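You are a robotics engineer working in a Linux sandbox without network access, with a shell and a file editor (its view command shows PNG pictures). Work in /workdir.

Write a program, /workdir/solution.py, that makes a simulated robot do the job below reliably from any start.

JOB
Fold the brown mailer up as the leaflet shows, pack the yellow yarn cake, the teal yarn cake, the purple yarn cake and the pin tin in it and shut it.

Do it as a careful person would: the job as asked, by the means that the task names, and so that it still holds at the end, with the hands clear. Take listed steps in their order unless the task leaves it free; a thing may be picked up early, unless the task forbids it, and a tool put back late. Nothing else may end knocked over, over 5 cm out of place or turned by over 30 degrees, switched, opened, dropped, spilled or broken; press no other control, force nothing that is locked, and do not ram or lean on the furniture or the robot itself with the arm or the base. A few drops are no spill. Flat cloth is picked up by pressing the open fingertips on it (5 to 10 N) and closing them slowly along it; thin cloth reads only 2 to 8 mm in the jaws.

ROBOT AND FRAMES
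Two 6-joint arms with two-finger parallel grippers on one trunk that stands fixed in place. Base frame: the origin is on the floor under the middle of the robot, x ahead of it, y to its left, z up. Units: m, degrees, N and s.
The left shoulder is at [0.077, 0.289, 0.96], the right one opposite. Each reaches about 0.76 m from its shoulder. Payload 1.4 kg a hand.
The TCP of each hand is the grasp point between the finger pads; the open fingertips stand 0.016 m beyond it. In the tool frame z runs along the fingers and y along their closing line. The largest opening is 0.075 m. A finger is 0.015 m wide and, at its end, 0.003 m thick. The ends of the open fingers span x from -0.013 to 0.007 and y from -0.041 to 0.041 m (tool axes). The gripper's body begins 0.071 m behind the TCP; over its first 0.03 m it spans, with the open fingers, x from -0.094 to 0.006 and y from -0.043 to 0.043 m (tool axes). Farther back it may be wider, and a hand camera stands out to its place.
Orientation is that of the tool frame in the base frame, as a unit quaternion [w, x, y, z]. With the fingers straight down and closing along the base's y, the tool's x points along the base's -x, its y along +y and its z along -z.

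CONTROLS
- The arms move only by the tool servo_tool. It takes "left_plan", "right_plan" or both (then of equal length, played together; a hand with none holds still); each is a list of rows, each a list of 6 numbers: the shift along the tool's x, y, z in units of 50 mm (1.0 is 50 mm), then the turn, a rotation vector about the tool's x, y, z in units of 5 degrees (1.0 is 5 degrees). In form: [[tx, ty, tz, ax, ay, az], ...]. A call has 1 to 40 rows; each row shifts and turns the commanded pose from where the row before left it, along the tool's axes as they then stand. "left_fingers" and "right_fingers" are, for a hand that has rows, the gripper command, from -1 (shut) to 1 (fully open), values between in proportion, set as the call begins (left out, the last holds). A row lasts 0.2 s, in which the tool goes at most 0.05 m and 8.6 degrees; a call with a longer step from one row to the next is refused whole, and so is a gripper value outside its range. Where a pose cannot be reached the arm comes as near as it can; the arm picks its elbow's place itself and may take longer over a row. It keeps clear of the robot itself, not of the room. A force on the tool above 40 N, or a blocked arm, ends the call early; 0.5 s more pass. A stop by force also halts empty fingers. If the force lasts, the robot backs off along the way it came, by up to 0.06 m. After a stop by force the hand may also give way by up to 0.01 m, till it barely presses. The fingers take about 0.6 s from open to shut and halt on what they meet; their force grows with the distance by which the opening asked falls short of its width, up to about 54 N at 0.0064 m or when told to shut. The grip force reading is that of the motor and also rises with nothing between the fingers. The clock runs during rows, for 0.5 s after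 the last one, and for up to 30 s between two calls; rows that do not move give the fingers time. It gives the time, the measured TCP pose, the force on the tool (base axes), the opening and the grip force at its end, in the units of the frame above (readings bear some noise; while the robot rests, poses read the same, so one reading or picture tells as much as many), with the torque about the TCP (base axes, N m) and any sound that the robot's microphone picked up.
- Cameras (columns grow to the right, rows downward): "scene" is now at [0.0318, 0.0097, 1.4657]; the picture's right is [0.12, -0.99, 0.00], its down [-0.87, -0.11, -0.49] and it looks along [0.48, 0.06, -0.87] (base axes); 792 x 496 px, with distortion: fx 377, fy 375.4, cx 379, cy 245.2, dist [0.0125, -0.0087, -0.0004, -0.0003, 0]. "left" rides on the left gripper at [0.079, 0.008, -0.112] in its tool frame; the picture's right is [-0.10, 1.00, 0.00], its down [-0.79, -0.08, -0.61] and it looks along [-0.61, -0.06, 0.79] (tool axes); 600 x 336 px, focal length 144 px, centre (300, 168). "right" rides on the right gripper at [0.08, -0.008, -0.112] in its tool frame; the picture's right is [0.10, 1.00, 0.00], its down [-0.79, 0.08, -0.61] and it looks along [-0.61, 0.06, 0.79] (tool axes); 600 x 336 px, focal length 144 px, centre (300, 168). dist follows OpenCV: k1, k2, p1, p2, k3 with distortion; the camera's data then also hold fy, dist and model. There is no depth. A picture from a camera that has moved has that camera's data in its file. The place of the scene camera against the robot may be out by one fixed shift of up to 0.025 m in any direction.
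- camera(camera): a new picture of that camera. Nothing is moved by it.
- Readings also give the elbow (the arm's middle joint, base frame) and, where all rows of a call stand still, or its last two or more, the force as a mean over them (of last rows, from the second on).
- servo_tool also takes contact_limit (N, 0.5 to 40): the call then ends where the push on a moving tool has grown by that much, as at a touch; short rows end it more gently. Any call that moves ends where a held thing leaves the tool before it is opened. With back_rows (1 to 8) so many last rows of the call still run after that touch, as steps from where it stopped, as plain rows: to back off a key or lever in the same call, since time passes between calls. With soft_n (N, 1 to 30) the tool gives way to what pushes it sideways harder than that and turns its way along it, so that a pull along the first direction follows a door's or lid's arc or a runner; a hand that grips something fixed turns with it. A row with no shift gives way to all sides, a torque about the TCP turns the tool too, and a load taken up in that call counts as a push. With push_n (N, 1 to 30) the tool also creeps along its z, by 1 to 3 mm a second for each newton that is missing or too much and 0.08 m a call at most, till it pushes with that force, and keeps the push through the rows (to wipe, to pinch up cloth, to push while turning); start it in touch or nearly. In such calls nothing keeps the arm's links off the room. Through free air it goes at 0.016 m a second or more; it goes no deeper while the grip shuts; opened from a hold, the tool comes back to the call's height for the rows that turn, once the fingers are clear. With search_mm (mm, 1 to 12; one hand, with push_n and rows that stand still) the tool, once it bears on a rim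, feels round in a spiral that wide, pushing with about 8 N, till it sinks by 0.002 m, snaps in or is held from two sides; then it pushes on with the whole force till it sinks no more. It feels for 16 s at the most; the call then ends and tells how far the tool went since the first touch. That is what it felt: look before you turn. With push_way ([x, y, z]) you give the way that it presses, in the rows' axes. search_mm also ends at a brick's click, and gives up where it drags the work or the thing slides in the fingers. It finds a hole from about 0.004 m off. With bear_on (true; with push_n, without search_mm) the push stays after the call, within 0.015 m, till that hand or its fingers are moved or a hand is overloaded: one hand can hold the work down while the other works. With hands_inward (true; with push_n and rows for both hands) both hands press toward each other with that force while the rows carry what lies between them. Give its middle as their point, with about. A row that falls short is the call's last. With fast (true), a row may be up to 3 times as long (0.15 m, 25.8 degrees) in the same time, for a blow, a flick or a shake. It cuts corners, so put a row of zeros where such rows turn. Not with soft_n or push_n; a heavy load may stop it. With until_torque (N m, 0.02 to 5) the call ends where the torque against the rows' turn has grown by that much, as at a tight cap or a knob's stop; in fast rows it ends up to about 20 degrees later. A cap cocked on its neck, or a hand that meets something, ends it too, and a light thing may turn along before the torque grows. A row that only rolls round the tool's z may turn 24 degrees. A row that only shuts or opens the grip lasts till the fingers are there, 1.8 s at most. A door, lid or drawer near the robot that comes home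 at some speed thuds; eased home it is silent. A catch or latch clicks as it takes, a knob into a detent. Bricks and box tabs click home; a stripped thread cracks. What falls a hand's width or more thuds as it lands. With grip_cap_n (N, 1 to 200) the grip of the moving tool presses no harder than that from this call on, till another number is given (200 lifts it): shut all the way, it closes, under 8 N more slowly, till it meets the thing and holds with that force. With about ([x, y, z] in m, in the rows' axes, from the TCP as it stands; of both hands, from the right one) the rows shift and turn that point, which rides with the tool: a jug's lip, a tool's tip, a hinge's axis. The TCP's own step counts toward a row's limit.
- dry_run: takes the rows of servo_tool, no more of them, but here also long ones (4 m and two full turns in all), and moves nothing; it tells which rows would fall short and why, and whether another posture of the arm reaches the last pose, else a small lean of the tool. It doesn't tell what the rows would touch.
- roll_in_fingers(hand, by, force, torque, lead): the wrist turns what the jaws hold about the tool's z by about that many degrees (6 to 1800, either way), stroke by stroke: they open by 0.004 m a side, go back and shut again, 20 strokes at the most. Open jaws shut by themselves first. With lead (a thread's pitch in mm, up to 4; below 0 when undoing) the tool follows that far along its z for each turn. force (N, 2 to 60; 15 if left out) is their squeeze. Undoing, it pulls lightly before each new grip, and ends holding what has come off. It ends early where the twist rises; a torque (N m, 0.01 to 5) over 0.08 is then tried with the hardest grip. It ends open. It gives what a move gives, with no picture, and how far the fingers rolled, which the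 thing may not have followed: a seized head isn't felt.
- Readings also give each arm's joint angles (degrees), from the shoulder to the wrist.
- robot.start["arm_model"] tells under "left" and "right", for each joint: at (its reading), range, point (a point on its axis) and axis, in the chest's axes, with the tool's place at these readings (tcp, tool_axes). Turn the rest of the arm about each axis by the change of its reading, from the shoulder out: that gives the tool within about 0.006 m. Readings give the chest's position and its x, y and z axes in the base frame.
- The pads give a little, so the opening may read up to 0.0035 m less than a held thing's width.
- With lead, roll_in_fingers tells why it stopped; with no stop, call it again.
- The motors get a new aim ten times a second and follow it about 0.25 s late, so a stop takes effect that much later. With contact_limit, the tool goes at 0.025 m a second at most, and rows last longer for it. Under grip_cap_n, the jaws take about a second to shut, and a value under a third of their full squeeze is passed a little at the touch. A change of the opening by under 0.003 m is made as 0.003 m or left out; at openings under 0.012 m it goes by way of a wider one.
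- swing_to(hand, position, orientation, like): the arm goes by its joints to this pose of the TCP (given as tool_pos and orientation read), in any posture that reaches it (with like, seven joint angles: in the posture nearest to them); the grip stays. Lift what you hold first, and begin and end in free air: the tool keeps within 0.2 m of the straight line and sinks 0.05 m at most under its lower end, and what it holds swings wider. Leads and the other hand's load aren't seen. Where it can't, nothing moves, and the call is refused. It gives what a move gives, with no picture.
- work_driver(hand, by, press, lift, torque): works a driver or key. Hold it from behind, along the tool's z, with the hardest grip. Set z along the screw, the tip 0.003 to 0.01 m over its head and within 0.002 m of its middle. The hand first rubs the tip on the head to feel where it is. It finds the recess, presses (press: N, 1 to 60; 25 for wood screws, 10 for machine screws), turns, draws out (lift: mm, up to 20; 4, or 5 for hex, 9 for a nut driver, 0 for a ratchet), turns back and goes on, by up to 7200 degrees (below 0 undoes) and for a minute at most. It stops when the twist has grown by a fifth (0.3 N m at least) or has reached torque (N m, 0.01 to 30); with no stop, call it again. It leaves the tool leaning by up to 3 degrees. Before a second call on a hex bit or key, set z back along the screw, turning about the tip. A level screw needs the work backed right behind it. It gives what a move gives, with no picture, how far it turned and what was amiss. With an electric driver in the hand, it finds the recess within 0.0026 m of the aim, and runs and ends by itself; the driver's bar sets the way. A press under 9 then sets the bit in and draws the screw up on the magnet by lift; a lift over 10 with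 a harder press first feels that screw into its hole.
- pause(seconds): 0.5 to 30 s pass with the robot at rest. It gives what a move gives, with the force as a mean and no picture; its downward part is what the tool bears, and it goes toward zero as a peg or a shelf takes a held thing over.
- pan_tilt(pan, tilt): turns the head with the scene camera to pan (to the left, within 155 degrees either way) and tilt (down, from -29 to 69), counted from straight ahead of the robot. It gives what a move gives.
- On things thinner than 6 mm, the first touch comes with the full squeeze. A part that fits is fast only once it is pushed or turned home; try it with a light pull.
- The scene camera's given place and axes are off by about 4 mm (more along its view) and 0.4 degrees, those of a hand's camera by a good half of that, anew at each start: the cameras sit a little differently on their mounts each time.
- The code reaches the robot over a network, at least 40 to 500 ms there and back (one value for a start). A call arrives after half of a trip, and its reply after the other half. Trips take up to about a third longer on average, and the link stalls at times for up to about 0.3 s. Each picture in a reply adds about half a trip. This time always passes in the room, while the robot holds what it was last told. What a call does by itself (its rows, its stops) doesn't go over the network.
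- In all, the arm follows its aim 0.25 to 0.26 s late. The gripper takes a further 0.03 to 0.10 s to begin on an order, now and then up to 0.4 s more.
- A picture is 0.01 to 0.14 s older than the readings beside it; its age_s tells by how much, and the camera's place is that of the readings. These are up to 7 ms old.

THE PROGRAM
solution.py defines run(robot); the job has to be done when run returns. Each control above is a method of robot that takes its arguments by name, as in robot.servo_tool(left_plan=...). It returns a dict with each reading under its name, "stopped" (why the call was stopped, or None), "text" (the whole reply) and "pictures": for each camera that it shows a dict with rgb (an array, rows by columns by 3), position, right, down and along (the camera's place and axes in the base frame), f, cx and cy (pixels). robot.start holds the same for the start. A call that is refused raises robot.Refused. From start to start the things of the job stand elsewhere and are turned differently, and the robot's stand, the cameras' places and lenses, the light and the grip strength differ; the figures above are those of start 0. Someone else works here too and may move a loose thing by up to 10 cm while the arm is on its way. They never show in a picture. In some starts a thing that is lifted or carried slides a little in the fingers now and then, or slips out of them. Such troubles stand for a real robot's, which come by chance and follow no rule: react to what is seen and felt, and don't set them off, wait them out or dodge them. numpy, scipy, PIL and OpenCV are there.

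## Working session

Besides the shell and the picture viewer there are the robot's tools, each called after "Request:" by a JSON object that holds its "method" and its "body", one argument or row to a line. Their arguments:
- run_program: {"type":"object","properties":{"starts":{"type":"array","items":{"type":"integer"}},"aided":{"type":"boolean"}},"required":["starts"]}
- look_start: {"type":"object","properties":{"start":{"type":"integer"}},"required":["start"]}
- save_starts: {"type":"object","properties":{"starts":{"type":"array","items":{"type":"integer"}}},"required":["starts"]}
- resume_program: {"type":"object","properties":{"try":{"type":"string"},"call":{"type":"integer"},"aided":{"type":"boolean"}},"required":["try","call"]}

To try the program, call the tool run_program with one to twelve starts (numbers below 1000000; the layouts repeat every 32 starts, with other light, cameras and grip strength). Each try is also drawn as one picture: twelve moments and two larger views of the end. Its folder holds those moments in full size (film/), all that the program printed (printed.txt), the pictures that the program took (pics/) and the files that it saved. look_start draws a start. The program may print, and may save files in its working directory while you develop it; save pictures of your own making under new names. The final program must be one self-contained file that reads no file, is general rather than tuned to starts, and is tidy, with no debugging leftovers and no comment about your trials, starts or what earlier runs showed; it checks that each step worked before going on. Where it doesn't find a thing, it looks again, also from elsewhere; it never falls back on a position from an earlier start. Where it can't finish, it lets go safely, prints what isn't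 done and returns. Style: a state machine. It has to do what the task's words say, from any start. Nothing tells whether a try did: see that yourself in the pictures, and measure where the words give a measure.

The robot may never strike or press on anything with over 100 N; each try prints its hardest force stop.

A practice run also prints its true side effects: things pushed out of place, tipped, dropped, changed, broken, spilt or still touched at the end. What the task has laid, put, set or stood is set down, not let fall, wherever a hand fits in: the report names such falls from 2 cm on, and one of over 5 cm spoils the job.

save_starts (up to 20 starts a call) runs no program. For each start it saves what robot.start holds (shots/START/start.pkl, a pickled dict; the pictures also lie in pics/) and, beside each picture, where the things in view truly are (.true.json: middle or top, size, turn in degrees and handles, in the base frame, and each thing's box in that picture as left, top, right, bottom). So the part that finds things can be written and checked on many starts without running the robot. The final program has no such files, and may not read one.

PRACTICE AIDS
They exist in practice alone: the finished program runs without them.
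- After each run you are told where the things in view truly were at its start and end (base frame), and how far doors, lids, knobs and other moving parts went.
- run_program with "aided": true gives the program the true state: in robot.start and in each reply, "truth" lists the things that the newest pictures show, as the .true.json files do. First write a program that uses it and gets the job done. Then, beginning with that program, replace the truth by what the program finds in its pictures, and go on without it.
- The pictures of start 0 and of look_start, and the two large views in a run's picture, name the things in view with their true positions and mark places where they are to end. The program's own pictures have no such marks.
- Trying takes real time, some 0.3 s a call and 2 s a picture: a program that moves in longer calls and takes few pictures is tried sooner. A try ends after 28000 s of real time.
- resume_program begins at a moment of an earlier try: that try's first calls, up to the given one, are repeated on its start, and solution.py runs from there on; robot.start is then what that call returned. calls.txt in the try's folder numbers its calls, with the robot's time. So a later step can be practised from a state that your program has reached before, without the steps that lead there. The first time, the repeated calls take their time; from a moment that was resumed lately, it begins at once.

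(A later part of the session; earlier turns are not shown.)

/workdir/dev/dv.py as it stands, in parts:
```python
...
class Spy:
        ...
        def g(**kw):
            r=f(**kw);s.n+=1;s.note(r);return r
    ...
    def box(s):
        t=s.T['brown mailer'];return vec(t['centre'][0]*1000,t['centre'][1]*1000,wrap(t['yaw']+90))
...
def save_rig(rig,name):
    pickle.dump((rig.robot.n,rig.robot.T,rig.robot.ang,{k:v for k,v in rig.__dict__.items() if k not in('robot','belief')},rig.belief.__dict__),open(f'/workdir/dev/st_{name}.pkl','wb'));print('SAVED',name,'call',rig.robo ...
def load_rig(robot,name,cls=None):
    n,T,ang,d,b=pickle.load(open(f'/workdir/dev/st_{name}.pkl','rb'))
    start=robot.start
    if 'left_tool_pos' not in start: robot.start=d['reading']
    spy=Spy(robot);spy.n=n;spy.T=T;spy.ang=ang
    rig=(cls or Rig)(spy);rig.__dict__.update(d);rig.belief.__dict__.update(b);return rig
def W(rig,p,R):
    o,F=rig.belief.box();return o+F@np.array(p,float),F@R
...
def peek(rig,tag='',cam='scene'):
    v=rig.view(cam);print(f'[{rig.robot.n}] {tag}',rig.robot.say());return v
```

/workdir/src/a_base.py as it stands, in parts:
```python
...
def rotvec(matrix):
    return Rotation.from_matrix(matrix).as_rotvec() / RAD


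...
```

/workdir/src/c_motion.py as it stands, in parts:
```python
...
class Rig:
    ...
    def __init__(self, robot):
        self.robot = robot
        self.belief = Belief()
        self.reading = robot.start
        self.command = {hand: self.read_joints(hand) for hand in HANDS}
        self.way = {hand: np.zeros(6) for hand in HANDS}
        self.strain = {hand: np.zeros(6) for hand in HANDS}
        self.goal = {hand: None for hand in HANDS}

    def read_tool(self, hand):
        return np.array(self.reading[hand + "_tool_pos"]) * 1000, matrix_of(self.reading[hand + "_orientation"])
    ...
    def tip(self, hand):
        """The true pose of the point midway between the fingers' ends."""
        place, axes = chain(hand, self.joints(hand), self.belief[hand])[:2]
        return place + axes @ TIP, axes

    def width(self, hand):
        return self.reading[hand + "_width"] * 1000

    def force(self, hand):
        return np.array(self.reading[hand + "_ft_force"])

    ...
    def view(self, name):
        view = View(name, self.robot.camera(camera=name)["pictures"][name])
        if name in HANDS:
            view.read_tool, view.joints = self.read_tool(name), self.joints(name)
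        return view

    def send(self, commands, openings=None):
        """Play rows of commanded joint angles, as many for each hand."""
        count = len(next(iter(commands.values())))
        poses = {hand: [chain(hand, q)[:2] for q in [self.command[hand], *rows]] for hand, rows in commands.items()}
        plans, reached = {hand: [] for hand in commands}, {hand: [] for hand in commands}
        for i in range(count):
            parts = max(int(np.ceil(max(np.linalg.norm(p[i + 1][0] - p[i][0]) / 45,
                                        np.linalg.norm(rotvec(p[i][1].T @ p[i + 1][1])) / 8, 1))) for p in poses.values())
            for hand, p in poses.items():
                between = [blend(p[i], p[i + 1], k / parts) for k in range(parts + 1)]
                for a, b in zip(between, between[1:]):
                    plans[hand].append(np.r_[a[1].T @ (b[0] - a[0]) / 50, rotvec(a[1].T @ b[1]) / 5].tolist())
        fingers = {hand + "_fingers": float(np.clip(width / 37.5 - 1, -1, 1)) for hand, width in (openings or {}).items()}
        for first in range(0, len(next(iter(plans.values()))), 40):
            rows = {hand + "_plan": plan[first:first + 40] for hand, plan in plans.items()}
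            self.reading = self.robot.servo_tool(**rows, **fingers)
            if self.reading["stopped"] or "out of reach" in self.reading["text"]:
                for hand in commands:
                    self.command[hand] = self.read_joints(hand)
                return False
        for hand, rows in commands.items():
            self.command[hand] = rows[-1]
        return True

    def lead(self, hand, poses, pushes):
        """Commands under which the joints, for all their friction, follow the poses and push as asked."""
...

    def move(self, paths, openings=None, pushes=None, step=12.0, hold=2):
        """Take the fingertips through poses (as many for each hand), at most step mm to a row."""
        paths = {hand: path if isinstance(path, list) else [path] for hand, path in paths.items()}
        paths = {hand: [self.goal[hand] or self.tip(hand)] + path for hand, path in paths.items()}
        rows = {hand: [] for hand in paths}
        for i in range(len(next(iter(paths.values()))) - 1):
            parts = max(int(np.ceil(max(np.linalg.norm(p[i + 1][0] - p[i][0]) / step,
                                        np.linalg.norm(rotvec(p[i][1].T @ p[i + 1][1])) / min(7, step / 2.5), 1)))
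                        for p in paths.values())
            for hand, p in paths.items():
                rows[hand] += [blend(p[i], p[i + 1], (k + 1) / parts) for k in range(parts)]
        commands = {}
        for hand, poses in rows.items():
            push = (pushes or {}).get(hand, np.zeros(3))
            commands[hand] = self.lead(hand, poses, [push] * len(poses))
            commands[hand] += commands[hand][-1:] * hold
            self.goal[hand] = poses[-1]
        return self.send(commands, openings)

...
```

```bash
cd /workdir; cat > solution.py <<'EOF'
exec(open('/workdir/dev/dv.py').read())
def run(robot):
    t=time.time();rig=load_rig(robot,'cal12')
    L=rx(-35)@rz(-45)@DOWN;R=DOWN
    rig.move({'left':W(rig,(0,60,40),L),'right':W(rig,(0,-220,40),R)},step=30)
    rig.move({'left':W(rig,(0,60,3),L)})
    rig.move({'left':W(rig,(0,60,3),L)},pushes={'left':vec(0,0,-10)})
    F=rig.belief.box()[1];h='right'
    def br(tag):
        o,F=rig.belief.box();p,R=rig.tip(h);print(tag,F.T@(p-o),np.round(F.T@rig.force(h)),end=' | ')
    P=lambda y,z:W(rig,vec(0,y,z),R)
    rig.move({h:P(-217,-1)},step=8);br('down')
    rig.move({h:P(-210,-1)},pushes={h:F@vec(0,4.5,0)},step=3);br('in')
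    rig.move({h:[P(-210,6)]},step=1,pushes={h:F@vec(0,4.5,0)});br('up');peek(rig)
    rig.move({h:[P(-209,15),P(-207,22),P(-201,35)]},step=3,pushes={h:F@vec(0,3,0)});br('up');peek(rig)
    rig.move({h:[P(-218,35)]},step=15);br('out');peek(rig)
    R=rx(35)@DOWN
    rig.move({h:[P(-222,25),P(-220,1)]},step=10)
    if rig.robot.ang['right outer']<1: return
    rig.move({h:[P(-195,1),P(-180,8),P(-150,14)]},step=8);br('under');peek(rig)
    if rig.robot.ang['right outer']<5: return
    def arc(a,r=40): return P(-98.2-r*np.cos(a*RAD)-4*np.sin(a*RAD),1.5+r*np.sin(a*RAD)-4*np.cos(a*RAD))
    for a in (45,90,120,145):
        rig.move({h:[arc(x) for x in np.arange(25,a+1,5)]},step=8);br(f'a{a}');peek(rig)
        rig.move({h:[arc(x) for x in np.arange(a,15,-10)]},step=15);peek(rig,'released')
    rig.robot.pause(seconds=20);peek(rig,'20 s')
    print(time.time()-t)
EOF
```

```text
(no output)
```

Request:
{"method": "resume_program", "body": {
  "try": "runs/008_start12",
  "call": 30,
  "aided": true
}}

```text
start 12: the program ran to its end; ended at 83 s after 12 calls; force stops 0; side effects: yarn box is still touched; picture: runs/012_start12/film.png
truly, at the start (base frame, m): brown mailer middle [0.384, -0.015, 0.721], turned -78.0 degrees; yellow yarn cake middle [0.503, -0.303, 0.734], turned 29.0 degrees; brown mailer inside top [0.388, -0.015, 0.723], turned -78.0 degrees; teal yarn cake middle [0.309, -0.266, 0.734], turned -35.0 degrees; purple yarn cake middle [0.41, 0.251, 0.734], turned -152.0 degrees; pin tin middle [0.492, 0.182, 0.73], turned 15.0 degrees; brown mailer right front ear middle [0.33, -0.147, 0.721], turned to -0.0 degrees (shut 90.0, open 0.0); brown mailer right wall top middle [0.415, -0.167, 0.721], turned to 0.0 degrees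 (shut 90.0, open 0.0); brown mailer right inner wall middle [0.421, -0.196, 0.721], turned to 0.0 degrees (shut 90.0, open 0.0); brown mailer right outer wall middle [0.409, -0.138, 0.721], turned to -0.0 degrees (shut 90.0, open 0.0); brown mailer right back ear middle [0.485, -0.116, 0.721], turned to 0.0 degrees (shut 90.0, open 0.0); brown mailer front wall middle [0.305, -0.031, 0.721], turned to 0.0 degrees (shut 90.0, open 0.0); brown mailer back wall middle [0.463, 0.001, 0.721], turned to -0.0 degrees (shut 90.0, open 0.0); brown mailer right lid wing middle [0.562, -0.087, 0.721], turned to 0.0 degrees (shut 90.0, open 0.0); brown mailer lid middle [0.54, 0.016, 0.721], turned to -0.0 degrees (shut 90.0, open 0.0); brown mailer left front ear middle [0.283, 0.085, 0.721], turned to -0.0 degrees (shut 90.0, open 0.0)
truly, at the end (base frame, m): brown mailer middle [0.385, -0.017, 0.721], turned -78.0 degrees; yellow yarn cake middle [0.503, -0.303, 0.734], turned 29.0 degrees; brown mailer inside top [0.389, -0.016, 0.723], turned -78.0 degrees; teal yarn cake middle [0.309, -0.266, 0.734], turned -35.0 degrees; purple yarn cake middle [0.41, 0.251, 0.734], turned -152.0 degrees; pin tin middle [0.492, 0.182, 0.73], turned 15.0 degrees; brown mailer right inner wall middle [0.422, -0.197, 0.722], turned to 0.0 degrees (shut 90.0, open 0.0); brown mailer left outer wall middle [0.36, 0.105, 0.722], turned to 0.0 degrees (shut 90.0, open 0.0); brown mailer right wall top middle [0.416, -0.169, 0.722], turned to -0.1 degrees (shut 90.0, open 0.0); brown mailer left wall top middle [0.354, 0.135, 0.722], turned to -0.0 degrees (shut 90.0, open 0.0); brown mailer left front ear middle [0.284, 0.083, 0.722], turned to 0.0 degrees (shut 90.0, open 0.0); brown mailer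 left back ear middle [0.439, 0.115, 0.722], turned to 0.0 degrees (shut 90.0, open 0.0); brown mailer right outer wall middle [0.41, -0.139, 0.722], turned to 0.0 degrees (shut 90.0, open 0.0); brown mailer front wall middle [0.306, -0.033, 0.722], turned to 0.0 degrees (shut 90.0, open 0.0); brown mailer left inner wall middle [0.348, 0.163, 0.722], turned to -0.0 degrees (shut 90.0, open 0.0); brown mailer back wall middle [0.464, -0.001, 0.722], turned to 0.0 degrees (shut 90.0, open 0.0)
truly, parts that move: brown mailer right front ear turns from 90 (shut) to 0 (open) degrees: -0 at the start, -0 to -0 on the way, -0 at the end; brown mailer right wall top turns from 90 (shut) to 0 (open) degrees: 0 at the start, -0.1 to 8.1 on the way, -0.1 at the end; brown mailer right inner wall turns from 90 (shut) to 0 (open) degrees: 0 at the start, 0 to 7.3 on the way, 0 at the end; brown mailer right outer wall turns from 90 (shut) to 0 (open) degrees: -0 at the start, -0 to 9.8 on the way, 0 at the end; brown mailer right back ear turns from 90 (shut) to 0 (open) degrees: 0 at the start, 0 to 0 on the way, 0 at the end; brown mailer front wall turns from 90 (shut) to 0 (open) degrees: 0 at the start, 0 to 0 on the way, 0 at the end; brown mailer back wall turns from 90 (shut) to 0 (open) degrees: -0 at the start, -0 to -0 on the way, 0 at the end; brown mailer right lid wing turns from 90 (shut) to 0 (open) degrees: 0 at the start, 0 to 0 on the way, 0 at the end
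down [  -3.2 -218.2   -1.7] [ 1. -2.  6.] | in [  -3.2 -210.8   -1.2] [ 1. -7.  4.] | up [  -3.5 -210.4    2.3] [ 2. -5. -3.] | [37]  box[385. -17.  12.] z1 t0 Ro:1 Rr:1 Ri:1
up [  -3.2 -204.9   32.7] [-1. -5. -3.] | [39]  box[385. -17.  12.] z1 t0 Ro:10 Rr:8 Ri:7
out [  -1.6 -221.6   33.8] [-0.  0. -3.] | [41]  box[385. -17.  12.] z1 t0
```

```bash
cd /workdir; cat > solution.py <<'EOF'
exec(open('/workdir/dev/dv.py').read())
def run(robot):
    t=time.time();rig=load_rig(robot,'cal12')
    L=rx(-35)@rz(-45)@DOWN;R=rx(25)@ry(-10)@rz(90)@DOWN
    rig.move({'left':W(rig,(20,60,40),L),'right':W(rig,(-116,-45,40),R)},step=30)
    rig.move({'left':W(rig,(20,60,3),L)})
    rig.move({'left':W(rig,(20,60,3),L)},pushes={'left':vec(0,0,-10)})
    R=ry(-10)@rz(90)@DOWN
    F=rig.belief.box()[1];h='right'
    def br(tag):
        o,F=rig.belief.box();p,R=rig.tip(h);print(tag,F.T@(p-o),np.round(F.T@rig.force(h)),end=' | ')
    P=lambda x,z:W(rig,vec(x,-45,z),R)
    rig.move({h:P(-116,20)},step=12)
    rig.move({h:P(-116,-1)},step=8);br('down')
    rig.move({h:P(-108.5,-1)},pushes={h:F@vec(4.5,0,0)},step=3);br('in')
    rig.move({h:[P(-108.5,6)]},step=1,pushes={h:F@vec(4.5,0,0)});br('up');peek(rig)
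    for a in (20,30,40,50,60):
        rig.move({h:[P(-57-52*np.cos(a*RAD),52*np.sin(a*RAD))]},step=3,pushes={h:F@vec(np.cos(a*RAD),0,-np.sin(a*RAD))*3});br(f'arc{a}');peek(rig)
    rig.move({h:[P(-120,55)]},step=15);br('out');peek(rig)
    if rig.robot.ang['front']<12: return
    R=ry(-30)@rz(90)@DOWN
    rig.move({h:[P(-125,25),P(-115,4)]},step=10)
    def arc(a,r=40): return P(-54-r*np.cos(a*RAD)-4*np.sin(a*RAD),1.5+r*np.sin(a*RAD)-4*np.cos(a*RAD))
    for a in (60,90,110,130):
        rig.move({h:[arc(x) for x in np.arange(10,a+1,5)]},step=8);br(f'a{a}');peek(rig)
        rig.move({h:[arc(x) for x in np.arange(a,5,-10)]},step=15);peek(rig,'released')
    rig.robot.pause(seconds=20);peek(rig,'20 s')
    print(time.time()-t)
EOF
```

```text
(no output)
```

Request:
{"method": "resume_program", "body": {
  "try": "runs/008_start12",
  "call": 30,
  "aided": true
}}

```text
start 12: the program ran to its end; ended at 90 s after 20 calls; force stops 0; side effects: yarn box is still touched; picture: runs/013_start12/film.png
truly, at the start (base frame, m): brown mailer middle [0.384, -0.015, 0.721], turned -78.0 degrees; yellow yarn cake middle [0.503, -0.303, 0.734], turned 29.0 degrees; brown mailer inside top [0.388, -0.015, 0.723], turned -78.0 degrees; teal yarn cake middle [0.309, -0.266, 0.734], turned -35.0 degrees; purple yarn cake middle [0.41, 0.251, 0.734], turned -152.0 degrees; pin tin middle [0.492, 0.182, 0.73], turned 15.0 degrees; brown mailer right front ear middle [0.33, -0.147, 0.721], turned to -0.0 degrees (shut 90.0, open 0.0); brown mailer right wall top middle [0.415, -0.167, 0.721], turned to 0.0 degrees (shut 90.0, open 0.0); brown mailer right inner wall middle [0.421, -0.196, 0.721], turned to 0.0 degrees (shut 90.0, open 0.0);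 brown mailer right outer wall middle [0.409, -0.138, 0.721], turned to -0.0 degrees (shut 90.0, open 0.0); brown mailer right back ear middle [0.485, -0.116, 0.721], turned to 0.0 degrees (shut 90.0, open 0.0); brown mailer front wall middle [0.305, -0.031, 0.721], turned to 0.0 degrees (shut 90.0, open 0.0); brown mailer back wall middle [0.463, 0.001, 0.721], turned to -0.0 degrees (shut 90.0, open 0.0); brown mailer right lid wing middle [0.562, -0.087, 0.721], turned to 0.0 degrees (shut 90.0, open 0.0); brown mailer lid middle [0.54, 0.016, 0.721], turned to -0.0 degrees (shut 90.0, open 0.0); brown mailer left front ear middle [0.283, 0.085, 0.721], turned to -0.0 degrees (shut 90.0, open 0.0)
truly, at the end (base frame, m): brown mailer middle [0.385, -0.016, 0.721], turned -78.0 degrees; yellow yarn cake middle [0.503, -0.303, 0.734], turned 29.0 degrees; brown mailer inside top [0.389, -0.015, 0.723], turned -78.0 degrees; teal yarn cake middle [0.309, -0.266, 0.734], turned -35.0 degrees; purple yarn cake middle [0.41, 0.251, 0.734], turned -152.0 degrees; pin tin middle [0.492, 0.182, 0.73], turned 15.0 degrees; brown mailer left outer wall middle [0.36, 0.106, 0.722], turned to 0.0 degrees (shut 90.0, open 0.0); brown mailer left back ear middle [0.439, 0.116, 0.722], turned to 0.0 degrees (shut 90.0, open 0.0); brown mailer left wall top middle [0.354, 0.136, 0.722], turned to -0.0 degrees (shut 90.0, open 0.0); brown mailer front wall middle [0.306, -0.032, 0.722], turned to 0.0 degrees (shut 90.0, open 0.0); brown mailer back wall middle [0.464, 0.0, 0.721], turned to 0.0 degrees (shut 90.0, open 0.0); brown mailer left front ear middle [0.284, 0.084, 0.722], turned to 0.0 degrees (shut 90.0, open 0.0); brown mailer right front ear middle [0.331, -0.148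, 0.722], turned to 0.0 degrees (shut 90.0, open 0.0); brown mailer left inner wall middle [0.348, 0.164, 0.722], turned to -0.0 degrees (shut 90.0, open 0.0); brown mailer left lid wing middle [0.521, 0.12, 0.721], turned to 0.0 degrees (shut 90.0, open 0.0); brown mailer lid middle [0.541, 0.016, 0.721], turned to -0.0 degrees (shut 90.0, open 0.0)
truly, parts that move: brown mailer right front ear turns from 90 (shut) to 0 (open) degrees: -0 at the start, -0 to -0 on the way, 0 at the end; brown mailer right wall top turns from 90 (shut) to 0 (open) degrees: 0 at the start, 0 to 0 on the way, -0 at the end; brown mailer right inner wall turns from 90 (shut) to 0 (open) degrees: 0 at the start, 0 to 0 on the way, 0 at the end; brown mailer right outer wall turns from 90 (shut) to 0 (open) degrees: -0 at the start, -0 to -0 on the way, 0 at the end; brown mailer right back ear turns from 90 (shut) to 0 (open) degrees: 0 at the start, 0 to 0 on the way, 0 at the end; brown mailer front wall turns from 90 (shut) to 0 (open) degrees: 0 at the start, 0 to 0 on the way, 0 at the end; brown mailer back wall turns from 90 (shut) to 0 (open) degrees: -0 at the start, -0 to -0 on the way, 0 at the end; brown mailer right lid wing turns from 90 (shut) to 0 (open) degrees: 0 at the start, 0 to 0 on the way, 0 at the end
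down [-120.7  -49.9   -1.3] [-0.  0.  8.] | in [-82.  -37.    7.7] [-3. -1.  2.] | up [-81.1 -34.2  14.4] [ 1.  1. -2.] | [38]  box[385. -16.  12.] z1 t0 
arc20 [-89.4 -37.   20.6] [-0. -1. -3.] | [40]  box[385. -16.  12.] z1 t0 
arc30 [-88.8 -38.1  28. ] [-1.  0. -2.] | [42]  box[385. -16.  12.] z1 t0 
arc40 [-85.9 -40.   34. ] [-0.  2. -3.] | [44]  box[385. -16.  12.] z1 t0 
arc50 [-83.1 -41.5  39.3] [-1.  1. -2.] | [46]  box[385. -16.  12.] z1 t0 
arc60 [-78.8 -42.4  43.3] [-3. -1. -1.] | [48]  box[385. -16.  12.] z1 t0 
out [-119.9  -46.    54.4] [ 2.  1. -1.] | [50]  box[385. -16.  12.] z1 t0
```

```bash
cd /workdir; python - <<'EOF'
import re
s=open('src/c_motion.py').read()
s=s.replace('''        self.goal = {hand: None for hand in HANDS}
''','''        self.goal = {hand: None for hand in HANDS}
        self.push = {hand: np.zeros(3) for hand in HANDS}
''')
s=s.replace('''    def move(self, paths, openings=None, pushes=None, step=12.0, hold=2):
        """Take the fingertips through poses (as many for each hand), at most step mm to a row."""''','''    def move(self, paths, openings=None, pushes=None, step=12.0, hold=2, least=1):
        """Take the fingertips through poses (as many for each hand), at most step mm to a row.

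        On the way, the force with which a hand pushes goes over to the one given for it.
        """''')
s=s.replace("/ min(7, step / 2.5), 1)))","/ min(7, step / 2.5), least)))")
s=s.replace('''            commands[hand] = self.lead(hand, poses, [push] * len(poses))
''','''            commands[hand] = self.lead(hand, poses, np.linspace(self.push[hand], push, len(poses) + 1)[1:])
''')
s=s.replace("            self.goal[hand] = poses[-1]\n","            self.goal[hand], self.push[hand] = poses[-1], push\n")
open('src/c_motion.py','w').write(s)
EOF
cat > solution.py <<'EOF'
exec(open('/workdir/dev/dv.py').read())
def run(robot):
    t=time.time();rig=load_rig(robot,'cal12')
    L=rx(-35)@rz(-45)@DOWN;R=ry(-10)@rz(90)@DOWN
    rig.move({'left':W(rig,(20,60,40),L),'right':W(rig,(-116,-45,40),R)},step=30)
    rig.move({'left':W(rig,(20,60,3),L)})
    rig.move({'left':W(rig,(20,60,3),L)},pushes={'left':vec(0,0,-10)})
    F=rig.belief.box()[1];h='right'
    def br(tag):
        o,F=rig.belief.box();p,R=rig.tip(h);print(tag,F.T@(p-o),np.round(F.T@rig.force(h)),end=' | ')
    P=lambda x,z:W(rig,vec(x,-45,z),R)
    rig.move({h:P(-116,20)},step=12)
    rig.move({h:P(-116,-1)},step=8);br('down')
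    rig.move({h:P(-106,-1)},step=3,pushes={h:F@vec(1,0,-1)});br('in')
    rig.move({h:P(-109,-1)},pushes={h:F@vec(3.5,0,-1)},least=4);br('push')
    rig.move({h:[P(-109,6)]},step=1,pushes={h:F@vec(3.5,0,0)});br('up');peek(rig)
    for a in (20,30,40,50,60):
        rig.move({h:[P(-57-52*np.cos(a*RAD),52*np.sin(a*RAD))]},step=3,pushes={h:F@vec(np.cos(a*RAD),0,-np.sin(a*RAD))*3});br(f'arc{a}');peek(rig)
    rig.move({h:[P(-120,55)]},step=15);br('out');peek(rig)
    if rig.robot.ang['front']<12: return
    R=ry(-30)@rz(90)@DOWN
    rig.move({h:[P(-125,25),P(-115,4)]},step=10)
    def arc(a,r=40): return P(-54-r*np.cos(a*RAD)-4*np.sin(a*RAD),1.5+r*np.sin(a*RAD)-4*np.cos(a*RAD))
    for a in (60,90,110,130):
        rig.move({h:[arc(x) for x in np.arange(10,a+1,5)]},step=8);br(f'a{a}');peek(rig)
        rig.move({h:[arc(x) for x in np.arange(a,5,-10)]},step=15);peek(rig,'released')
    rig.robot.pause(seconds=20);peek(rig,'20 s')
    print(time.time()-t)
EOF
```

```text
(no output)
```

Request:
{"method": "resume_program", "body": {
  "try": "runs/008_start12",
  "call": 30,
  "aided": true
}}

```text
start 12: the program ran to its end; ended at 91 s after 21 calls; force stops 0; side effects: yarn box is still touched; picture: runs/014_start12/film.png
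truly, at the start (base frame, m): brown mailer middle [0.384, -0.015, 0.721], turned -78.0 degrees; yellow yarn cake middle [0.503, -0.303, 0.734], turned 29.0 degrees; brown mailer inside top [0.388, -0.015, 0.723], turned -78.0 degrees; teal yarn cake middle [0.309, -0.266, 0.734], turned -35.0 degrees; purple yarn cake middle [0.41, 0.251, 0.734], turned -152.0 degrees; pin tin middle [0.492, 0.182, 0.73], turned 15.0 degrees; brown mailer right front ear middle [0.33, -0.147, 0.721], turned to -0.0 degrees (shut 90.0, open 0.0); brown mailer right wall top middle [0.415, -0.167, 0.721], turned to 0.0 degrees (shut 90.0, open 0.0); brown mailer right inner wall middle [0.421, -0.196, 0.721], turned to 0.0 degrees (shut 90.0, open 0.0); brown mailer right outer wall middle [0.409, -0.138, 0.721], turned to -0.0 degrees (shut 90.0, open 0.0); brown mailer right back ear middle [0.485, -0.116, 0.721], turned to 0.0 degrees (shut 90.0, open 0.0); brown mailer front wall middle [0.305, -0.031, 0.721], turned to 0.0 degrees (shut 90.0, open 0.0); brown mailer back wall middle [0.463, 0.001, 0.721], turned to -0.0 degrees (shut 90.0, open 0.0); brown mailer right lid wing middle [0.562, -0.087, 0.721], turned to 0.0 degrees (shut 90.0, open 0.0); brown mailer lid middle [0.54, 0.016, 0.721], turned to -0.0 degrees (shut 90.0, open 0.0); brown mailer left front ear middle [0.283, 0.085, 0.721], turned to -0.0 degrees (shut 90.0, open 0.0)
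truly, at the end (base frame, m): brown mailer middle [0.387, -0.016, 0.721], turned -77.0 degrees; yellow yarn cake middle [0.503, -0.303, 0.734], turned 29.0 degrees; brown mailer inside top [0.391, -0.015, 0.723], turned -77.0 degrees; teal yarn cake middle [0.309, -0.266, 0.734], turned -35.0 degrees; purple yarn cake middle [0.41, 0.251, 0.734], turned -152.0 degrees; pin tin middle [0.492, 0.182, 0.73], turned 15.0 degrees; brown mailer left outer wall middle [0.359, 0.106, 0.722], turned to 0.0 degrees (shut 90.0, open 0.0); brown mailer left back ear middle [0.438, 0.117, 0.722], turned to 0.0 degrees (shut 90.0, open 0.0); brown mailer left wall top middle [0.353, 0.136, 0.722], turned to -0.0 degrees (shut 90.0, open 0.0); brown mailer front wall middle [0.308, -0.033, 0.721], turned to 0.0 degrees (shut 90.0, open 0.0); brown mailer back wall middle [0.465, 0.002, 0.722], turned to 0.0 degrees (shut 90.0, open 0.0); brown mailer left front ear middle [0.283, 0.083, 0.722], turned to 0.0 degrees (shut 90.0, open 0.0); brown mailer right front ear middle [0.335, -0.148, 0.722], turned to 0.0 degrees (shut 90.0, open 0.0); brown mailer left inner wall middle [0.346, 0.164, 0.722], turned to -0.0 degrees (shut 90.0, open 0.0); brown mailer left lid wing middle [0.52, 0.123, 0.722], turned to 0.0 degrees (shut 90.0, open 0.0); brown mailer lid middle [0.542, 0.02, 0.722], turned to -0.0 degrees (shut 90.0, open 0.0)
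truly, parts that move: brown mailer right front ear turns from 90 (shut) to 0 (open) degrees: -0 at the start, -0 to -0 on the way, 0 at the end; brown mailer right wall top turns from 90 (shut) to 0 (open) degrees: 0 at the start, 0 to 0 on the way, 0 at the end; brown mailer right inner wall turns from 90 (shut) to 0 (open) degrees: 0 at the start, 0 to 0 on the way, 0 at the end; brown mailer right outer wall turns from 90 (shut) to 0 (open) degrees: -0 at the start, -0 to -0 on the way, 0 at the end; brown mailer right back ear turns from 90 (shut) to 0 (open) degrees: 0 at the start, 0 to 0 on the way, 0 at the end; brown mailer front wall turns from 90 (shut) to 0 (open) degrees: 0 at the start, 0 to 0 on the way, 0 at the end; brown mailer back wall turns from 90 (shut) to 0 (open) degrees: -0 at the start, -0 to -0 on the way, 0 at the end; brown mailer right lid wing turns from 90 (shut) to 0 (open) degrees: 0 at the start, 0 to 0 on the way, 0 at the end
down [-120.9  -48.3   -1.6] [-2.  2.  8.] | in [-119.9  -49.1   -1.5] [-8. -1.  7.] | push [-104.6  -43.9    0.8] [-4.  0. -2.] | up [-91.9 -40.1  11.6] [ 0.  0. -3.] | [39]  box[387. -16.  13.] z1 t0 
arc20 [-88.8 -35.9  22.4] [-1.  1. -3.] | [41]  box[387. -16.  13.] z1 t0 
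arc30 [-87.6 -39.1  27.8] [ 0. -0. -2.] | [43]  box[387. -16.  13.] z1 t0 
arc40 [-86.2 -40.   34.5] [-1.  1. -3.] | [45]  box[387. -16.  13.] z1 t0 
arc50 [-83.1 -41.9  38.8] [-1.  1. -3.] | [47]  box[387. -16.  13.] z1 t0 
arc60 [-78.6 -41.9  43.2] [-1. -0. -0.] | [49]  box[387. -16.  13.] z1 t0 
out [-118.1  -45.8   54.5] [ 4.  1. -2.] | [51]  box[387. -16.  13.] z1 t0
```

```bash
cd /workdir; python - <<'EOF'
s=open('src/c_motion.py').read()
s=s.replace("def send(self, commands, openings=None):","def send(self, commands, openings=None, **options):")
s=s.replace("self.robot.servo_tool(**rows, **fingers)","self.robot.servo_tool(**rows, **fingers, **options)")
s=s.replace("step=12.0, hold=2, least=1):","step=12.0, hold=2, least=1, **options):")
s=s.replace("return self.send(commands, openings)","return self.send(commands, openings, **options)")
open('src/c_motion.py','w').write(s)
EOF
cat >> dev/dv.py <<'EOF'
def br(rig,h,tag,off=0):
    o,F=rig.belief.box();p,R=rig.tip(h);g=rig.goal[h]
    print(f"{tag} {h[0]}{F.T@(p+R[:,1]*off-o)} r{F.T@rotvec(R@g[1].T)} F{np.round(F.T@rig.force(h))} w{rig.width(h):.1f} g{rig.reading[h+'_finger_force']:.1f}",end=' | ')
EOF
cat > solution.py <<'EOF'
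exec(open('/workdir/dev/dv.py').read())
def run(robot):
    t=time.time();rig=load_rig(robot,'cal12');h='right'
    F=rig.belief.box()[1]
    def P(yb,z,a,w):
        R=rx(-a)@DOWN
        return W(rig,vec(0,yb,z)-R[:,1]*w/2,R)
    rig.move({h:P(-146,30,-2.4,72)},{h:72},step=30)
    rig.move({h:P(-146,8,-2.4,72)},step=8);br(rig,h,'above',36)
    rig.move({h:P(-146,3,-2.4,72)},step=3);br(rig,h,'on',36)
    rig.move({h:P(-146,3,-2.4,72)},pushes={h:vec(0,0,-8)},least=3);br(rig,h,'press',36);peek(rig)
    rig.move({h:P(-146,3,-2.4,72)},{h:56},pushes={h:vec(0,0,-8)},least=3);br(rig,h,'close',28);peek(rig)
    w=rig.width(h)
    rig.move({h:P(-146,3,-2.4,72)},{h:0},pushes={h:vec(0,0,-8)},least=3,grip_cap_n=3);br(rig,h,'cap',28);peek(rig)
    w=rig.width(h)
    for a in (5,15,30,45):
        rig.move({h:P(-182+w/2,3,a,w)},pushes={h:vec(0,0,-8)},step=5);br(rig,h,f'tilt{a}',rig.width(h)/2);peek(rig)
    rig.view('right')
    p,R=rig.goal[h]
    rig.move({h:(p,R)},{h:75},pushes={h:vec(0,0,-8)},least=3,grip_cap_n=200);peek(rig,'open')
    rig.move({h:(p+vec(0,0,60),R)});peek(rig,'away')
EOF
```

```text
(no output)
```

Request:
{"method": "resume_program", "body": {
  "try": "runs/008_start12",
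  "call": 30,
  "aided": true
}}

```text
start 12: the program ran to its end; ended at 89 s after 22 calls; force stops 0; side effects: none; picture: runs/015_start12/film.png
truly, at the start (base frame, m): brown mailer middle [0.384, -0.015, 0.721], turned -78.0 degrees; yellow yarn cake middle [0.503, -0.303, 0.734], turned 29.0 degrees; brown mailer inside top [0.388, -0.015, 0.723], turned -78.0 degrees; teal yarn cake middle [0.309, -0.266, 0.734], turned -35.0 degrees; purple yarn cake middle [0.41, 0.251, 0.734], turned -152.0 degrees; pin tin middle [0.492, 0.182, 0.73], turned 15.0 degrees; brown mailer right front ear middle [0.33, -0.147, 0.721], turned to -0.0 degrees (shut 90.0, open 0.0); brown mailer right wall top middle [0.415, -0.167, 0.721], turned to 0.0 degrees (shut 90.0, open 0.0); brown mailer right inner wall middle [0.421, -0.196, 0.721], turned to 0.0 degrees (shut 90.0, open 0.0); brown mailer right outer wall middle [0.409, -0.138, 0.721], turned to -0.0 degrees (shut 90.0, open 0.0); brown mailer right back ear middle [0.485, -0.116, 0.721], turned to 0.0 degrees (shut 90.0, open 0.0); brown mailer front wall middle [0.305, -0.031, 0.721], turned to 0.0 degrees (shut 90.0, open 0.0); brown mailer back wall middle [0.463, 0.001, 0.721], turned to -0.0 degrees (shut 90.0, open 0.0); brown mailer right lid wing middle [0.562, -0.087, 0.721], turned to 0.0 degrees (shut 90.0, open 0.0); brown mailer lid middle [0.54, 0.016, 0.721], turned to -0.0 degrees (shut 90.0, open 0.0); brown mailer left front ear middle [0.283, 0.085, 0.721], turned to -0.0 degrees (shut 90.0, open 0.0)
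truly, at the end (base frame, m): brown mailer middle [0.382, -0.014, 0.722], turned -79.0 degrees; yellow yarn cake middle [0.503, -0.303, 0.734], turned 29.0 degrees; brown mailer inside top [0.386, -0.014, 0.723], turned -79.0 degrees; teal yarn cake middle [0.309, -0.266, 0.734], turned -35.0 degrees; purple yarn cake middle [0.41, 0.251, 0.734], turned -152.0 degrees; pin tin middle [0.492, 0.182, 0.73], turned 15.0 degrees; brown mailer right wall top middle [0.411, -0.166, 0.722], turned to 0.3 degrees (shut 90.0, open 0.0); brown mailer right inner wall middle [0.417, -0.195, 0.722], turned to 0.8 degrees (shut 90.0, open 0.0); brown mailer right outer wall middle [0.406, -0.137, 0.722], turned to -0.0 degrees (shut 90.0, open 0.0); brown mailer right back ear middle [0.482, -0.115, 0.722], turned to 0.0 degrees (shut 90.0, open 0.0); brown mailer right front ear middle [0.327, -0.146, 0.722], turned to 0.0 degrees (shut 90.0, open 0.0); brown mailer right lid wing middle [0.56, -0.088, 0.722], turned to 0.0 degrees (shut 90.0, open 0.0); brown mailer back wall middle [0.461, 0.001, 0.722], turned to 0.0 degrees (shut 90.0, open 0.0); brown mailer front wall middle [0.303, -0.03, 0.722], turned to 0.0 degrees (shut 90.0, open 0.0); brown mailer lid middle [0.538, 0.016, 0.722], turned to 0.0 degrees (shut 90.0, open 0.0); brown mailer tuck flap middle [0.612, 0.031, 0.722], turned to 0.0 degrees (shut 90.0, open 0.0)
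truly, parts that move: brown mailer right front ear turns from 90 (shut) to 0 (open) degrees: -0 at the start, -0 to -0 on the way, 0 at the end; brown mailer right wall top turns from 90 (shut) to 0 (open) degrees: 0 at the start, -0.2 to 4 on the way, 0.3 at the end; brown mailer right inner wall turns from 90 (shut) to 0 (open) degrees: 0 at the start, -0.1 to 3.5 on the way, 0.8 at the end; brown mailer right outer wall turns from 90 (shut) to 0 (open) degrees: -0 at the start, -0 to -0 on the way, -0 at the end; brown mailer right back ear turns from 90 (shut) to 0 (open) degrees: 0 at the start, 0 to 0 on the way, 0 at the end; brown mailer front wall turns from 90 (shut) to 0 (open) degrees: 0 at the start, 0 to 0 on the way, 0 at the end; brown mailer back wall turns from 90 (shut) to 0 (open) degrees: -0 at the start, -0 to -0 on the way, 0 at the end; brown mailer right lid wing turns from 90 (shut) to 0 (open) degrees: 0 at the start, 0 to 0 on the way, 0 at the end
above r[  -1.4 -144.8    6.4] r[0.2 0.2 0.1] F[-0. -0.  2.] w72.4 g0.0 | on r[  -4.3 -145.8    1.7] r[ 0.   0.9 -0. ] F[-1.  0.  3.] w72.4 g0.0 | press r[  -4.5 -146.8    0.4] r[-0.2  0.9 -0. ] F[ 1.  2. 10.] w72.4 g0.1 | [35]  box[384. -15.  12.] z1 t0 
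close r[  -4.5 -154.9    0.8] r[-0.2  0.9  0.1] F[ 4. -0.  5.] w57.0 g4.3 | [37]  box[384. -17.  12.] z2 t0 
cap r[  -4.5 -154.6    0.5] r[-0.2  0.9  0.1] F[-1. -1.  2.] w56.7 g3.6 | [39]  box[384. -17.  12.] z2 t0 
tilt5 r[  -4.2 -154.2    0.8] r[ 0.5  0.7 -0. ] F[-4. -2.  5.] w56.7 g1.3 | [41]  box[384. -17.  12.] z1 t0 Rr:4 Ri:4
tilt15 r[  -3.4 -160.6    0.7] r[ 1.   0.7 -0.2] F[-3. -1.  8.] w33.6 g0.0 | [43]  box[385. -19.  12.] z2 t0 Ri:1
tilt30 r[  -4.2 -171.2    2.3] r[ 2.2  0.5 -0.7] F[-4. -2.  5.] w0.7 g0.0 | [45]  box[385. -26.  12.] z2 t0 Ri:1
tilt45 r[   2.6 -165.2    2.8] r[ 3.2 -1.8 -1.3] F[-4. -3.  5.] w0.7 g0.2 | [47]  box[385. -26.  12.] z2 t0 Ri:1
[50] open box[383. -21.  12.] z2 t0 Ri:1
[52] away box[382. -14.  11.] z2 t0 Ri:1
```

```bash
cd /workdir; cat > solution.py <<'EOF'
exec(open('/workdir/dev/dv.py').read())
def run(robot):
    t=time.time();rig=load_rig(robot,'cal12')
    L=rx(-35)@rz(-45)@DOWN;R=DOWN
    rig.move({'left':W(rig,(0,60,40),L),'right':W(rig,(0,-220,40),R)},step=30)
    rig.move({'left':W(rig,(0,60,3),L)})
    rig.move({'left':W(rig,(0,60,3),L)},pushes={'left':vec(0,0,-10)})
    F=rig.belief.box()[1];h='right'
    P=lambda y,z:W(rig,vec(0,y,z),R)
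    rig.move({h:P(-217,-1)},step=8)
    rig.move({h:P(-210,-1)},pushes={h:F@vec(0,4.5,0)},step=3)
    rig.move({h:[P(-210,6)]},step=1,pushes={h:F@vec(0,4.5,0)});br(rig,h,'up');peek(rig)
    for a,r in ((15,108),(30,104),(45,99),(60,94),(75,90)):
        rig.move({h:[P(-101-r*np.cos(a*RAD),r*np.sin(a*RAD))]},step=3,pushes={h:F@vec(0,np.cos(a*RAD),-np.sin(a*RAD))*3.5});br(rig,h,f'arc{a}');peek(rig)
    rig.move({h:[P(-130,115),P(-220,115)]},step=15);peek(rig,'out')
    if rig.robot.ang['right outer']<4: return
    R=rx(35)@DOWN
    rig.move({h:[P(-225,25),P(-220,3)]},step=10)
    def arc(a,r=40): return P(-98.2-r*np.cos(a*RAD)-4*np.sin(a*RAD),1.5+r*np.sin(a*RAD)-4*np.cos(a*RAD))
    rig.move({h:[P(-195,3),P(-170,5),arc(15)]},step=8);br(rig,h,'under');peek(rig)
    for a in (60,90,110,130,150):
        rig.move({h:[arc(x) for x in np.arange(20,a+1,5)]},step=8);br(rig,h,f'a{a}');peek(rig)
        rig.move({h:[arc(x) for x in np.arange(a,15,-10)]},step=15);peek(rig,'released')
    rig.robot.pause(seconds=20);peek(rig,'20 s')
EOF
```

```text
(no output)
```

Request:
{"method": "resume_program", "body": {
  "try": "runs/008_start12",
  "call": 30,
  "aided": true
}}

```text
start 12: the program ran to its end; ended at 94 s after 19 calls; force stops 0; side effects: yarn box is still touched; picture: runs/016_start12/film.png
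truly, at the start (base frame, m): brown mailer middle [0.384, -0.015, 0.721], turned -78.0 degrees; yellow yarn cake middle [0.503, -0.303, 0.734], turned 29.0 degrees; brown mailer inside top [0.388, -0.015, 0.723], turned -78.0 degrees; teal yarn cake middle [0.309, -0.266, 0.734], turned -35.0 degrees; purple yarn cake middle [0.41, 0.251, 0.734], turned -152.0 degrees; pin tin middle [0.492, 0.182, 0.73], turned 15.0 degrees; brown mailer right front ear middle [0.33, -0.147, 0.721], turned to -0.0 degrees (shut 90.0, open 0.0); brown mailer right wall top middle [0.415, -0.167, 0.721], turned to 0.0 degrees (shut 90.0, open 0.0); brown mailer right inner wall middle [0.421, -0.196, 0.721], turned to 0.0 degrees (shut 90.0, open 0.0); brown mailer right outer wall middle [0.409, -0.138, 0.721], turned to -0.0 degrees (shut 90.0, open 0.0); brown mailer right back ear middle [0.485, -0.116, 0.721], turned to 0.0 degrees (shut 90.0, open 0.0); brown mailer front wall middle [0.305, -0.031, 0.721], turned to 0.0 degrees (shut 90.0, open 0.0); brown mailer back wall middle [0.463, 0.001, 0.721], turned to -0.0 degrees (shut 90.0, open 0.0); brown mailer right lid wing middle [0.562, -0.087, 0.721], turned to 0.0 degrees (shut 90.0, open 0.0); brown mailer lid middle [0.54, 0.016, 0.721], turned to -0.0 degrees (shut 90.0, open 0.0); brown mailer left front ear middle [0.283, 0.085, 0.721], turned to -0.0 degrees (shut 90.0, open 0.0)
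truly, at the end (base frame, m): brown mailer middle [0.385, -0.016, 0.721], turned -78.0 degrees; yellow yarn cake middle [0.503, -0.303, 0.734], turned 29.0 degrees; brown mailer inside top [0.389, -0.016, 0.723], turned -78.0 degrees; teal yarn cake middle [0.309, -0.266, 0.734], turned -35.0 degrees; purple yarn cake middle [0.41, 0.251, 0.734], turned -152.0 degrees; pin tin middle [0.492, 0.182, 0.73], turned 15.0 degrees; brown mailer left outer wall middle [0.36, 0.106, 0.722], turned to 0.0 degrees (shut 90.0, open 0.0); brown mailer left wall top middle [0.354, 0.135, 0.722], turned to -0.0 degrees (shut 90.0, open 0.0); brown mailer left front ear middle [0.283, 0.084, 0.722], turned to 0.0 degrees (shut 90.0, open 0.0); brown mailer left back ear middle [0.438, 0.116, 0.722], turned to 0.0 degrees (shut 90.0, open 0.0); brown mailer front wall middle [0.306, -0.032, 0.722], turned to 0.0 degrees (shut 90.0, open 0.0); brown mailer back wall middle [0.464, 0.0, 0.722], turned to 0.0 degrees (shut 90.0, open 0.0); brown mailer left inner wall middle [0.348, 0.164, 0.722], turned to -0.0 degrees (shut 90.0, open 0.0); brown mailer right inner wall middle [0.422, -0.197, 0.722], turned to -0.0 degrees (shut 90.0, open 0.0); brown mailer right wall top middle [0.416, -0.168, 0.722], turned to -0.3 degrees (shut 90.0, open 0.0); brown mailer right outer wall middle [0.41, -0.139, 0.722], turned to 0.6 degrees (shut 90.0, open 0.0)
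truly, parts that move: brown mailer right front ear turns from 90 (shut) to 0 (open) degrees: -0 at the start, -0 to -0 on the way, -0 at the end; brown mailer right wall top turns from 90 (shut) to 0 (open) degrees: 0 at the start, -0.3 to 5.7 on the way, -0.3 at the end; brown mailer right inner wall turns from 90 (shut) to 0 (open) degrees: 0 at the start, 0 to 5.1 on the way, -0 at the end; brown mailer right outer wall turns from 90 (shut) to 0 (open) degrees: -0 at the start, -0 to 7.4 on the way, 0.6 at the end; brown mailer right back ear turns from 90 (shut) to 0 (open) degrees: 0 at the start, 0 to 0 on the way, 0 at the end; brown mailer front wall turns from 90 (shut) to 0 (open) degrees: 0 at the start, 0 to 0 on the way, 0 at the end; brown mailer back wall turns from 90 (shut) to 0 (open) degrees: -0 at the start, -0 to -0 on the way, 0 at the end; brown mailer right lid wing turns from 90 (shut) to 0 (open) degrees: 0 at the start, 0 to 0 on the way, 0 at the end
up r[  -3.5 -209.9    3.3] r[ 0.4  0.7 -0.1] F[ 2. -5. -2.] w0.0 g45.4 | [37]  box[385. -16.  12.] z1 t0 Ro:1 Rr:1 Ri:1
arc15 r[  -3.5 -206.9   24. ] r[-0.1  0.4  0.1] F[-0. -4. -2.] w0.0 g45.1 | [39]  box[385. -16.  12.] z1 t0 Ro:7 Rr:6 Ri:5
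arc30 r[  -4.1 -181.5   45.6] r[ 1.6  0.9 -0.2] F[-0. -1. -2.] w0.0 g45.4 | [41]  box[385. -16.  12.] z1 t0 Ro:1
arc45 r[  -3.1 -162.4   61.9] r[1.5 0.8 0.1] F[-0. -0. -3.] w0.0 g45.1 | [43]  box[385. -16.  12.] z1 t0 Ro:1
arc60 r[  -4.5 -141.4   72. ] r[ 1.2  1.1 -0. ] F[-0. -1. -2.] w0.0 g45.9 | [45]  box[385. -16.  12.] z1 t0 Ro:1
arc75 r[  -3.7 -123.1   77.6] r[ 0.   1.1 -0.1] F[-5. -2. -0.] w0.0 g45.4 | [47]  box[385. -16.  12.] z1 t0 Ro:1
[49] out box[385. -16.  12.] z1 t0 Ro:1
```

```bash
cd /workdir; cat > solution.py <<'EOF'
exec(open('/workdir/dev/dv.py').read())
def run(robot):
    t=time.time();rig=load_rig(robot,'cal12')
    L=rx(-35)@rz(-45)@DOWN;R=DOWN
    rig.move({'left':W(rig,(0,60,40),L),'right':W(rig,(0,-220,40),R)},step=30)
    rig.move({'left':W(rig,(0,60,3),L)})
    rig.move({'left':W(rig,(0,60,3),L)},pushes={'left':vec(0,0,-10)})
    F=rig.belief.box()[1];h='right'
    P=lambda y,z:W(rig,vec(0,y,z),R)
    def ang(tag): rig.view('scene');print(tag,[rig.robot.fresh.get('right '+n) for n in('outer','rim','inner')],rig.robot.box())
    rig.move({h:P(-217,-1)},step=8)
    rig.move({h:P(-210,-1)},pushes={h:F@vec(0,4.5,0)},step=3)
    rig.move({h:[P(-210,10)]},step=1.5,pushes={h:F@vec(0,4,0)});br(rig,h,'up');ang('')
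    rig.move({h:[P(-218,7)]},step=1.5);br(rig,h,'off');ang('')
    R=rx(35)@DOWN
    P=lambda y,z:W(rig,vec(0,y,z)+R[:,1]*10,R)
    rig.move({h:[P(-222,10),P(-216,0)]},{h:20},step=10);br(rig,h,'down',-10)
    def arc(a,r=40): return P(-98.2-r*np.cos(a*RAD)-4*np.sin(a*RAD),1.5+r*np.sin(a*RAD)-4*np.cos(a*RAD))
    rig.move({h:[P(-196,0)]},step=3);br(rig,h,'under',-10);ang('')
    rig.move({h:[P(-185,8)]},{h:0},step=3);br(rig,h,'under',-10);ang('')
    if rig.robot.ang['right outer']<2: return
    save_rig(rig,'under12')
EOF
```

```text
(no output)
```

Request:
{"method": "resume_program", "body": {
  "try": "runs/008_start12",
  "call": 30,
  "aided": true
}}

```text
start 12: the program ran to its end; ended at 84 s after 14 calls; force stops 1, the hardest at 40 N; side effects: yarn box is still touched; yarn box right inner is still touched; picture: runs/017_start12/film.png
truly, at the start (base frame, m): brown mailer middle [0.384, -0.015, 0.721], turned -78.0 degrees; yellow yarn cake middle [0.503, -0.303, 0.734], turned 29.0 degrees; brown mailer inside top [0.388, -0.015, 0.723], turned -78.0 degrees; teal yarn cake middle [0.309, -0.266, 0.734], turned -35.0 degrees; purple yarn cake middle [0.41, 0.251, 0.734], turned -152.0 degrees; pin tin middle [0.492, 0.182, 0.73], turned 15.0 degrees; brown mailer right front ear middle [0.33, -0.147, 0.721], turned to -0.0 degrees (shut 90.0, open 0.0); brown mailer right wall top middle [0.415, -0.167, 0.721], turned to 0.0 degrees (shut 90.0, open 0.0); brown mailer right inner wall middle [0.421, -0.196, 0.721], turned to 0.0 degrees (shut 90.0, open 0.0); brown mailer right outer wall middle [0.409, -0.138, 0.721], turned to -0.0 degrees (shut 90.0, open 0.0); brown mailer right back ear middle [0.485, -0.116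, 0.721], turned to 0.0 degrees (shut 90.0, open 0.0); brown mailer front wall middle [0.305, -0.031, 0.721], turned to 0.0 degrees (shut 90.0, open 0.0); brown mailer back wall middle [0.463, 0.001, 0.721], turned to -0.0 degrees (shut 90.0, open 0.0); brown mailer right lid wing middle [0.562, -0.087, 0.721], turned to 0.0 degrees (shut 90.0, open 0.0); brown mailer lid middle [0.54, 0.016, 0.721], turned to -0.0 degrees (shut 90.0, open 0.0); brown mailer left front ear middle [0.283, 0.085, 0.721], turned to -0.0 degrees (shut 90.0, open 0.0)
truly, at the end (base frame, m): brown mailer middle [0.386, -0.016, 0.722], turned -79.0 degrees; yellow yarn cake middle [0.503, -0.303, 0.734], turned 29.0 degrees; brown mailer inside top [0.39, -0.015, 0.723], turned -79.0 degrees; teal yarn cake middle [0.309, -0.266, 0.734], turned -35.0 degrees; purple yarn cake middle [0.41, 0.251, 0.734], turned -152.0 degrees; pin tin middle [0.492, 0.182, 0.73], turned 15.0 degrees; brown mailer right inner wall middle [0.42, -0.188, 0.741], turned to 40.3 degrees (shut 90.0, open 0.0); brown mailer left outer wall middle [0.362, 0.107, 0.722], turned to 0.4 degrees (shut 90.0, open 0.0); brown mailer right wall top middle [0.416, -0.168, 0.722], turned to 6.9 degrees (shut 90.0, open 0.0); brown mailer right outer wall middle [0.41, -0.139, 0.721], turned to -0.0 degrees (shut 90.0, open 0.0); brown mailer left wall top middle [0.356, 0.136, 0.722], turned to 0.0 degrees (shut 90.0, open 0.0); brown mailer left front ear middle [0.286, 0.085, 0.722], turned to 0.2 degrees (shut 90.0, open 0.0); brown mailer left back ear middle [0.441, 0.116, 0.722], turned to 0.4 degrees (shut 90.0, open 0.0); brown mailer front wall middle [0.307, -0.032, 0.722], turned to 0.0 degrees (shut 90.0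, open 0.0); brown mailer left inner wall middle [0.351, 0.165, 0.722], turned to -0.0 degrees (shut 90.0, open 0.0); brown mailer back wall middle [0.465, 0.0, 0.722], turned to 0.0 degrees (shut 90.0, open 0.0)
truly, parts that move: brown mailer right front ear turns from 90 (shut) to 0 (open) degrees: -0 at the start, -0 to -0 on the way, -0 at the end; brown mailer right wall top turns from 90 (shut) to 0 (open) degrees: 0 at the start, 0 to 6.9 on the way, 6.9 at the end; brown mailer right inner wall turns from 90 (shut) to 0 (open) degrees: 0 at the start, 0 to 40.3 on the way, 40.3 at the end; brown mailer right outer wall turns from 90 (shut) to 0 (open) degrees: -0 at the start, -0 to 2.5 on the way, -0 at the end; brown mailer right back ear turns from 90 (shut) to 0 (open) degrees: 0 at the start, 0 to 0 on the way, 0 at the end; brown mailer front wall turns from 90 (shut) to 0 (open) degrees: 0 at the start, 0 to 0 on the way, 0 at the end; brown mailer back wall turns from 90 (shut) to 0 (open) degrees: -0 at the start, -0 to -0 on the way, 0 at the end; brown mailer right lid wing turns from 90 (shut) to 0 (open) degrees: 0 at the start, 0 to 0 on the way, 0 at the end
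up r[  -3.6 -209.8    7.5] r[ 0.2  0.7 -0. ] F[ 2. -4. -3.] w0.0 g45.0 |  [2.5, 1.7, 1.6] [385. -17.  12.]
off r[  -0.8 -218.6    6.4] r[-0.4  0.1  0. ] F[-4.  0.  1.] w0.0 g45.4 |  [0.7, 1.2, 1.3] [385. -17.  12.]
down r[  -2.4 -216.7    0.9] r[-0.3  0.5 -0.4] F[-0. -3.  4.] w19.9 g0.0 | under r[   0.8 -206.4    1.6] r[-0.8 -0.2 -0.6] F[ 4. -6. -0.] w20.3 g1.5 |  [1.8, 1.2, 1.3] [385. -17.  12.]
   ![43] stopped in row 2 (left hand): the force on the tool passed its limit at 40 N (the readings are from after the stop); the commanded pose is now the measured one ['stops so far: 1, the hardest at 40 N', 'stopped in row 2 (left hand): the force on the tool passed its limit at 40 N (the readings are from after the stop); the commanded pose is now the measured one']
under r[   0.7 -199.3   24.2] r[ 2.  -0.1 -1.4] F[-2. -1.  8.] w2.4 g58.7 |  [-0.0, 6.9, 40.2] [386. -16.  11.]
```

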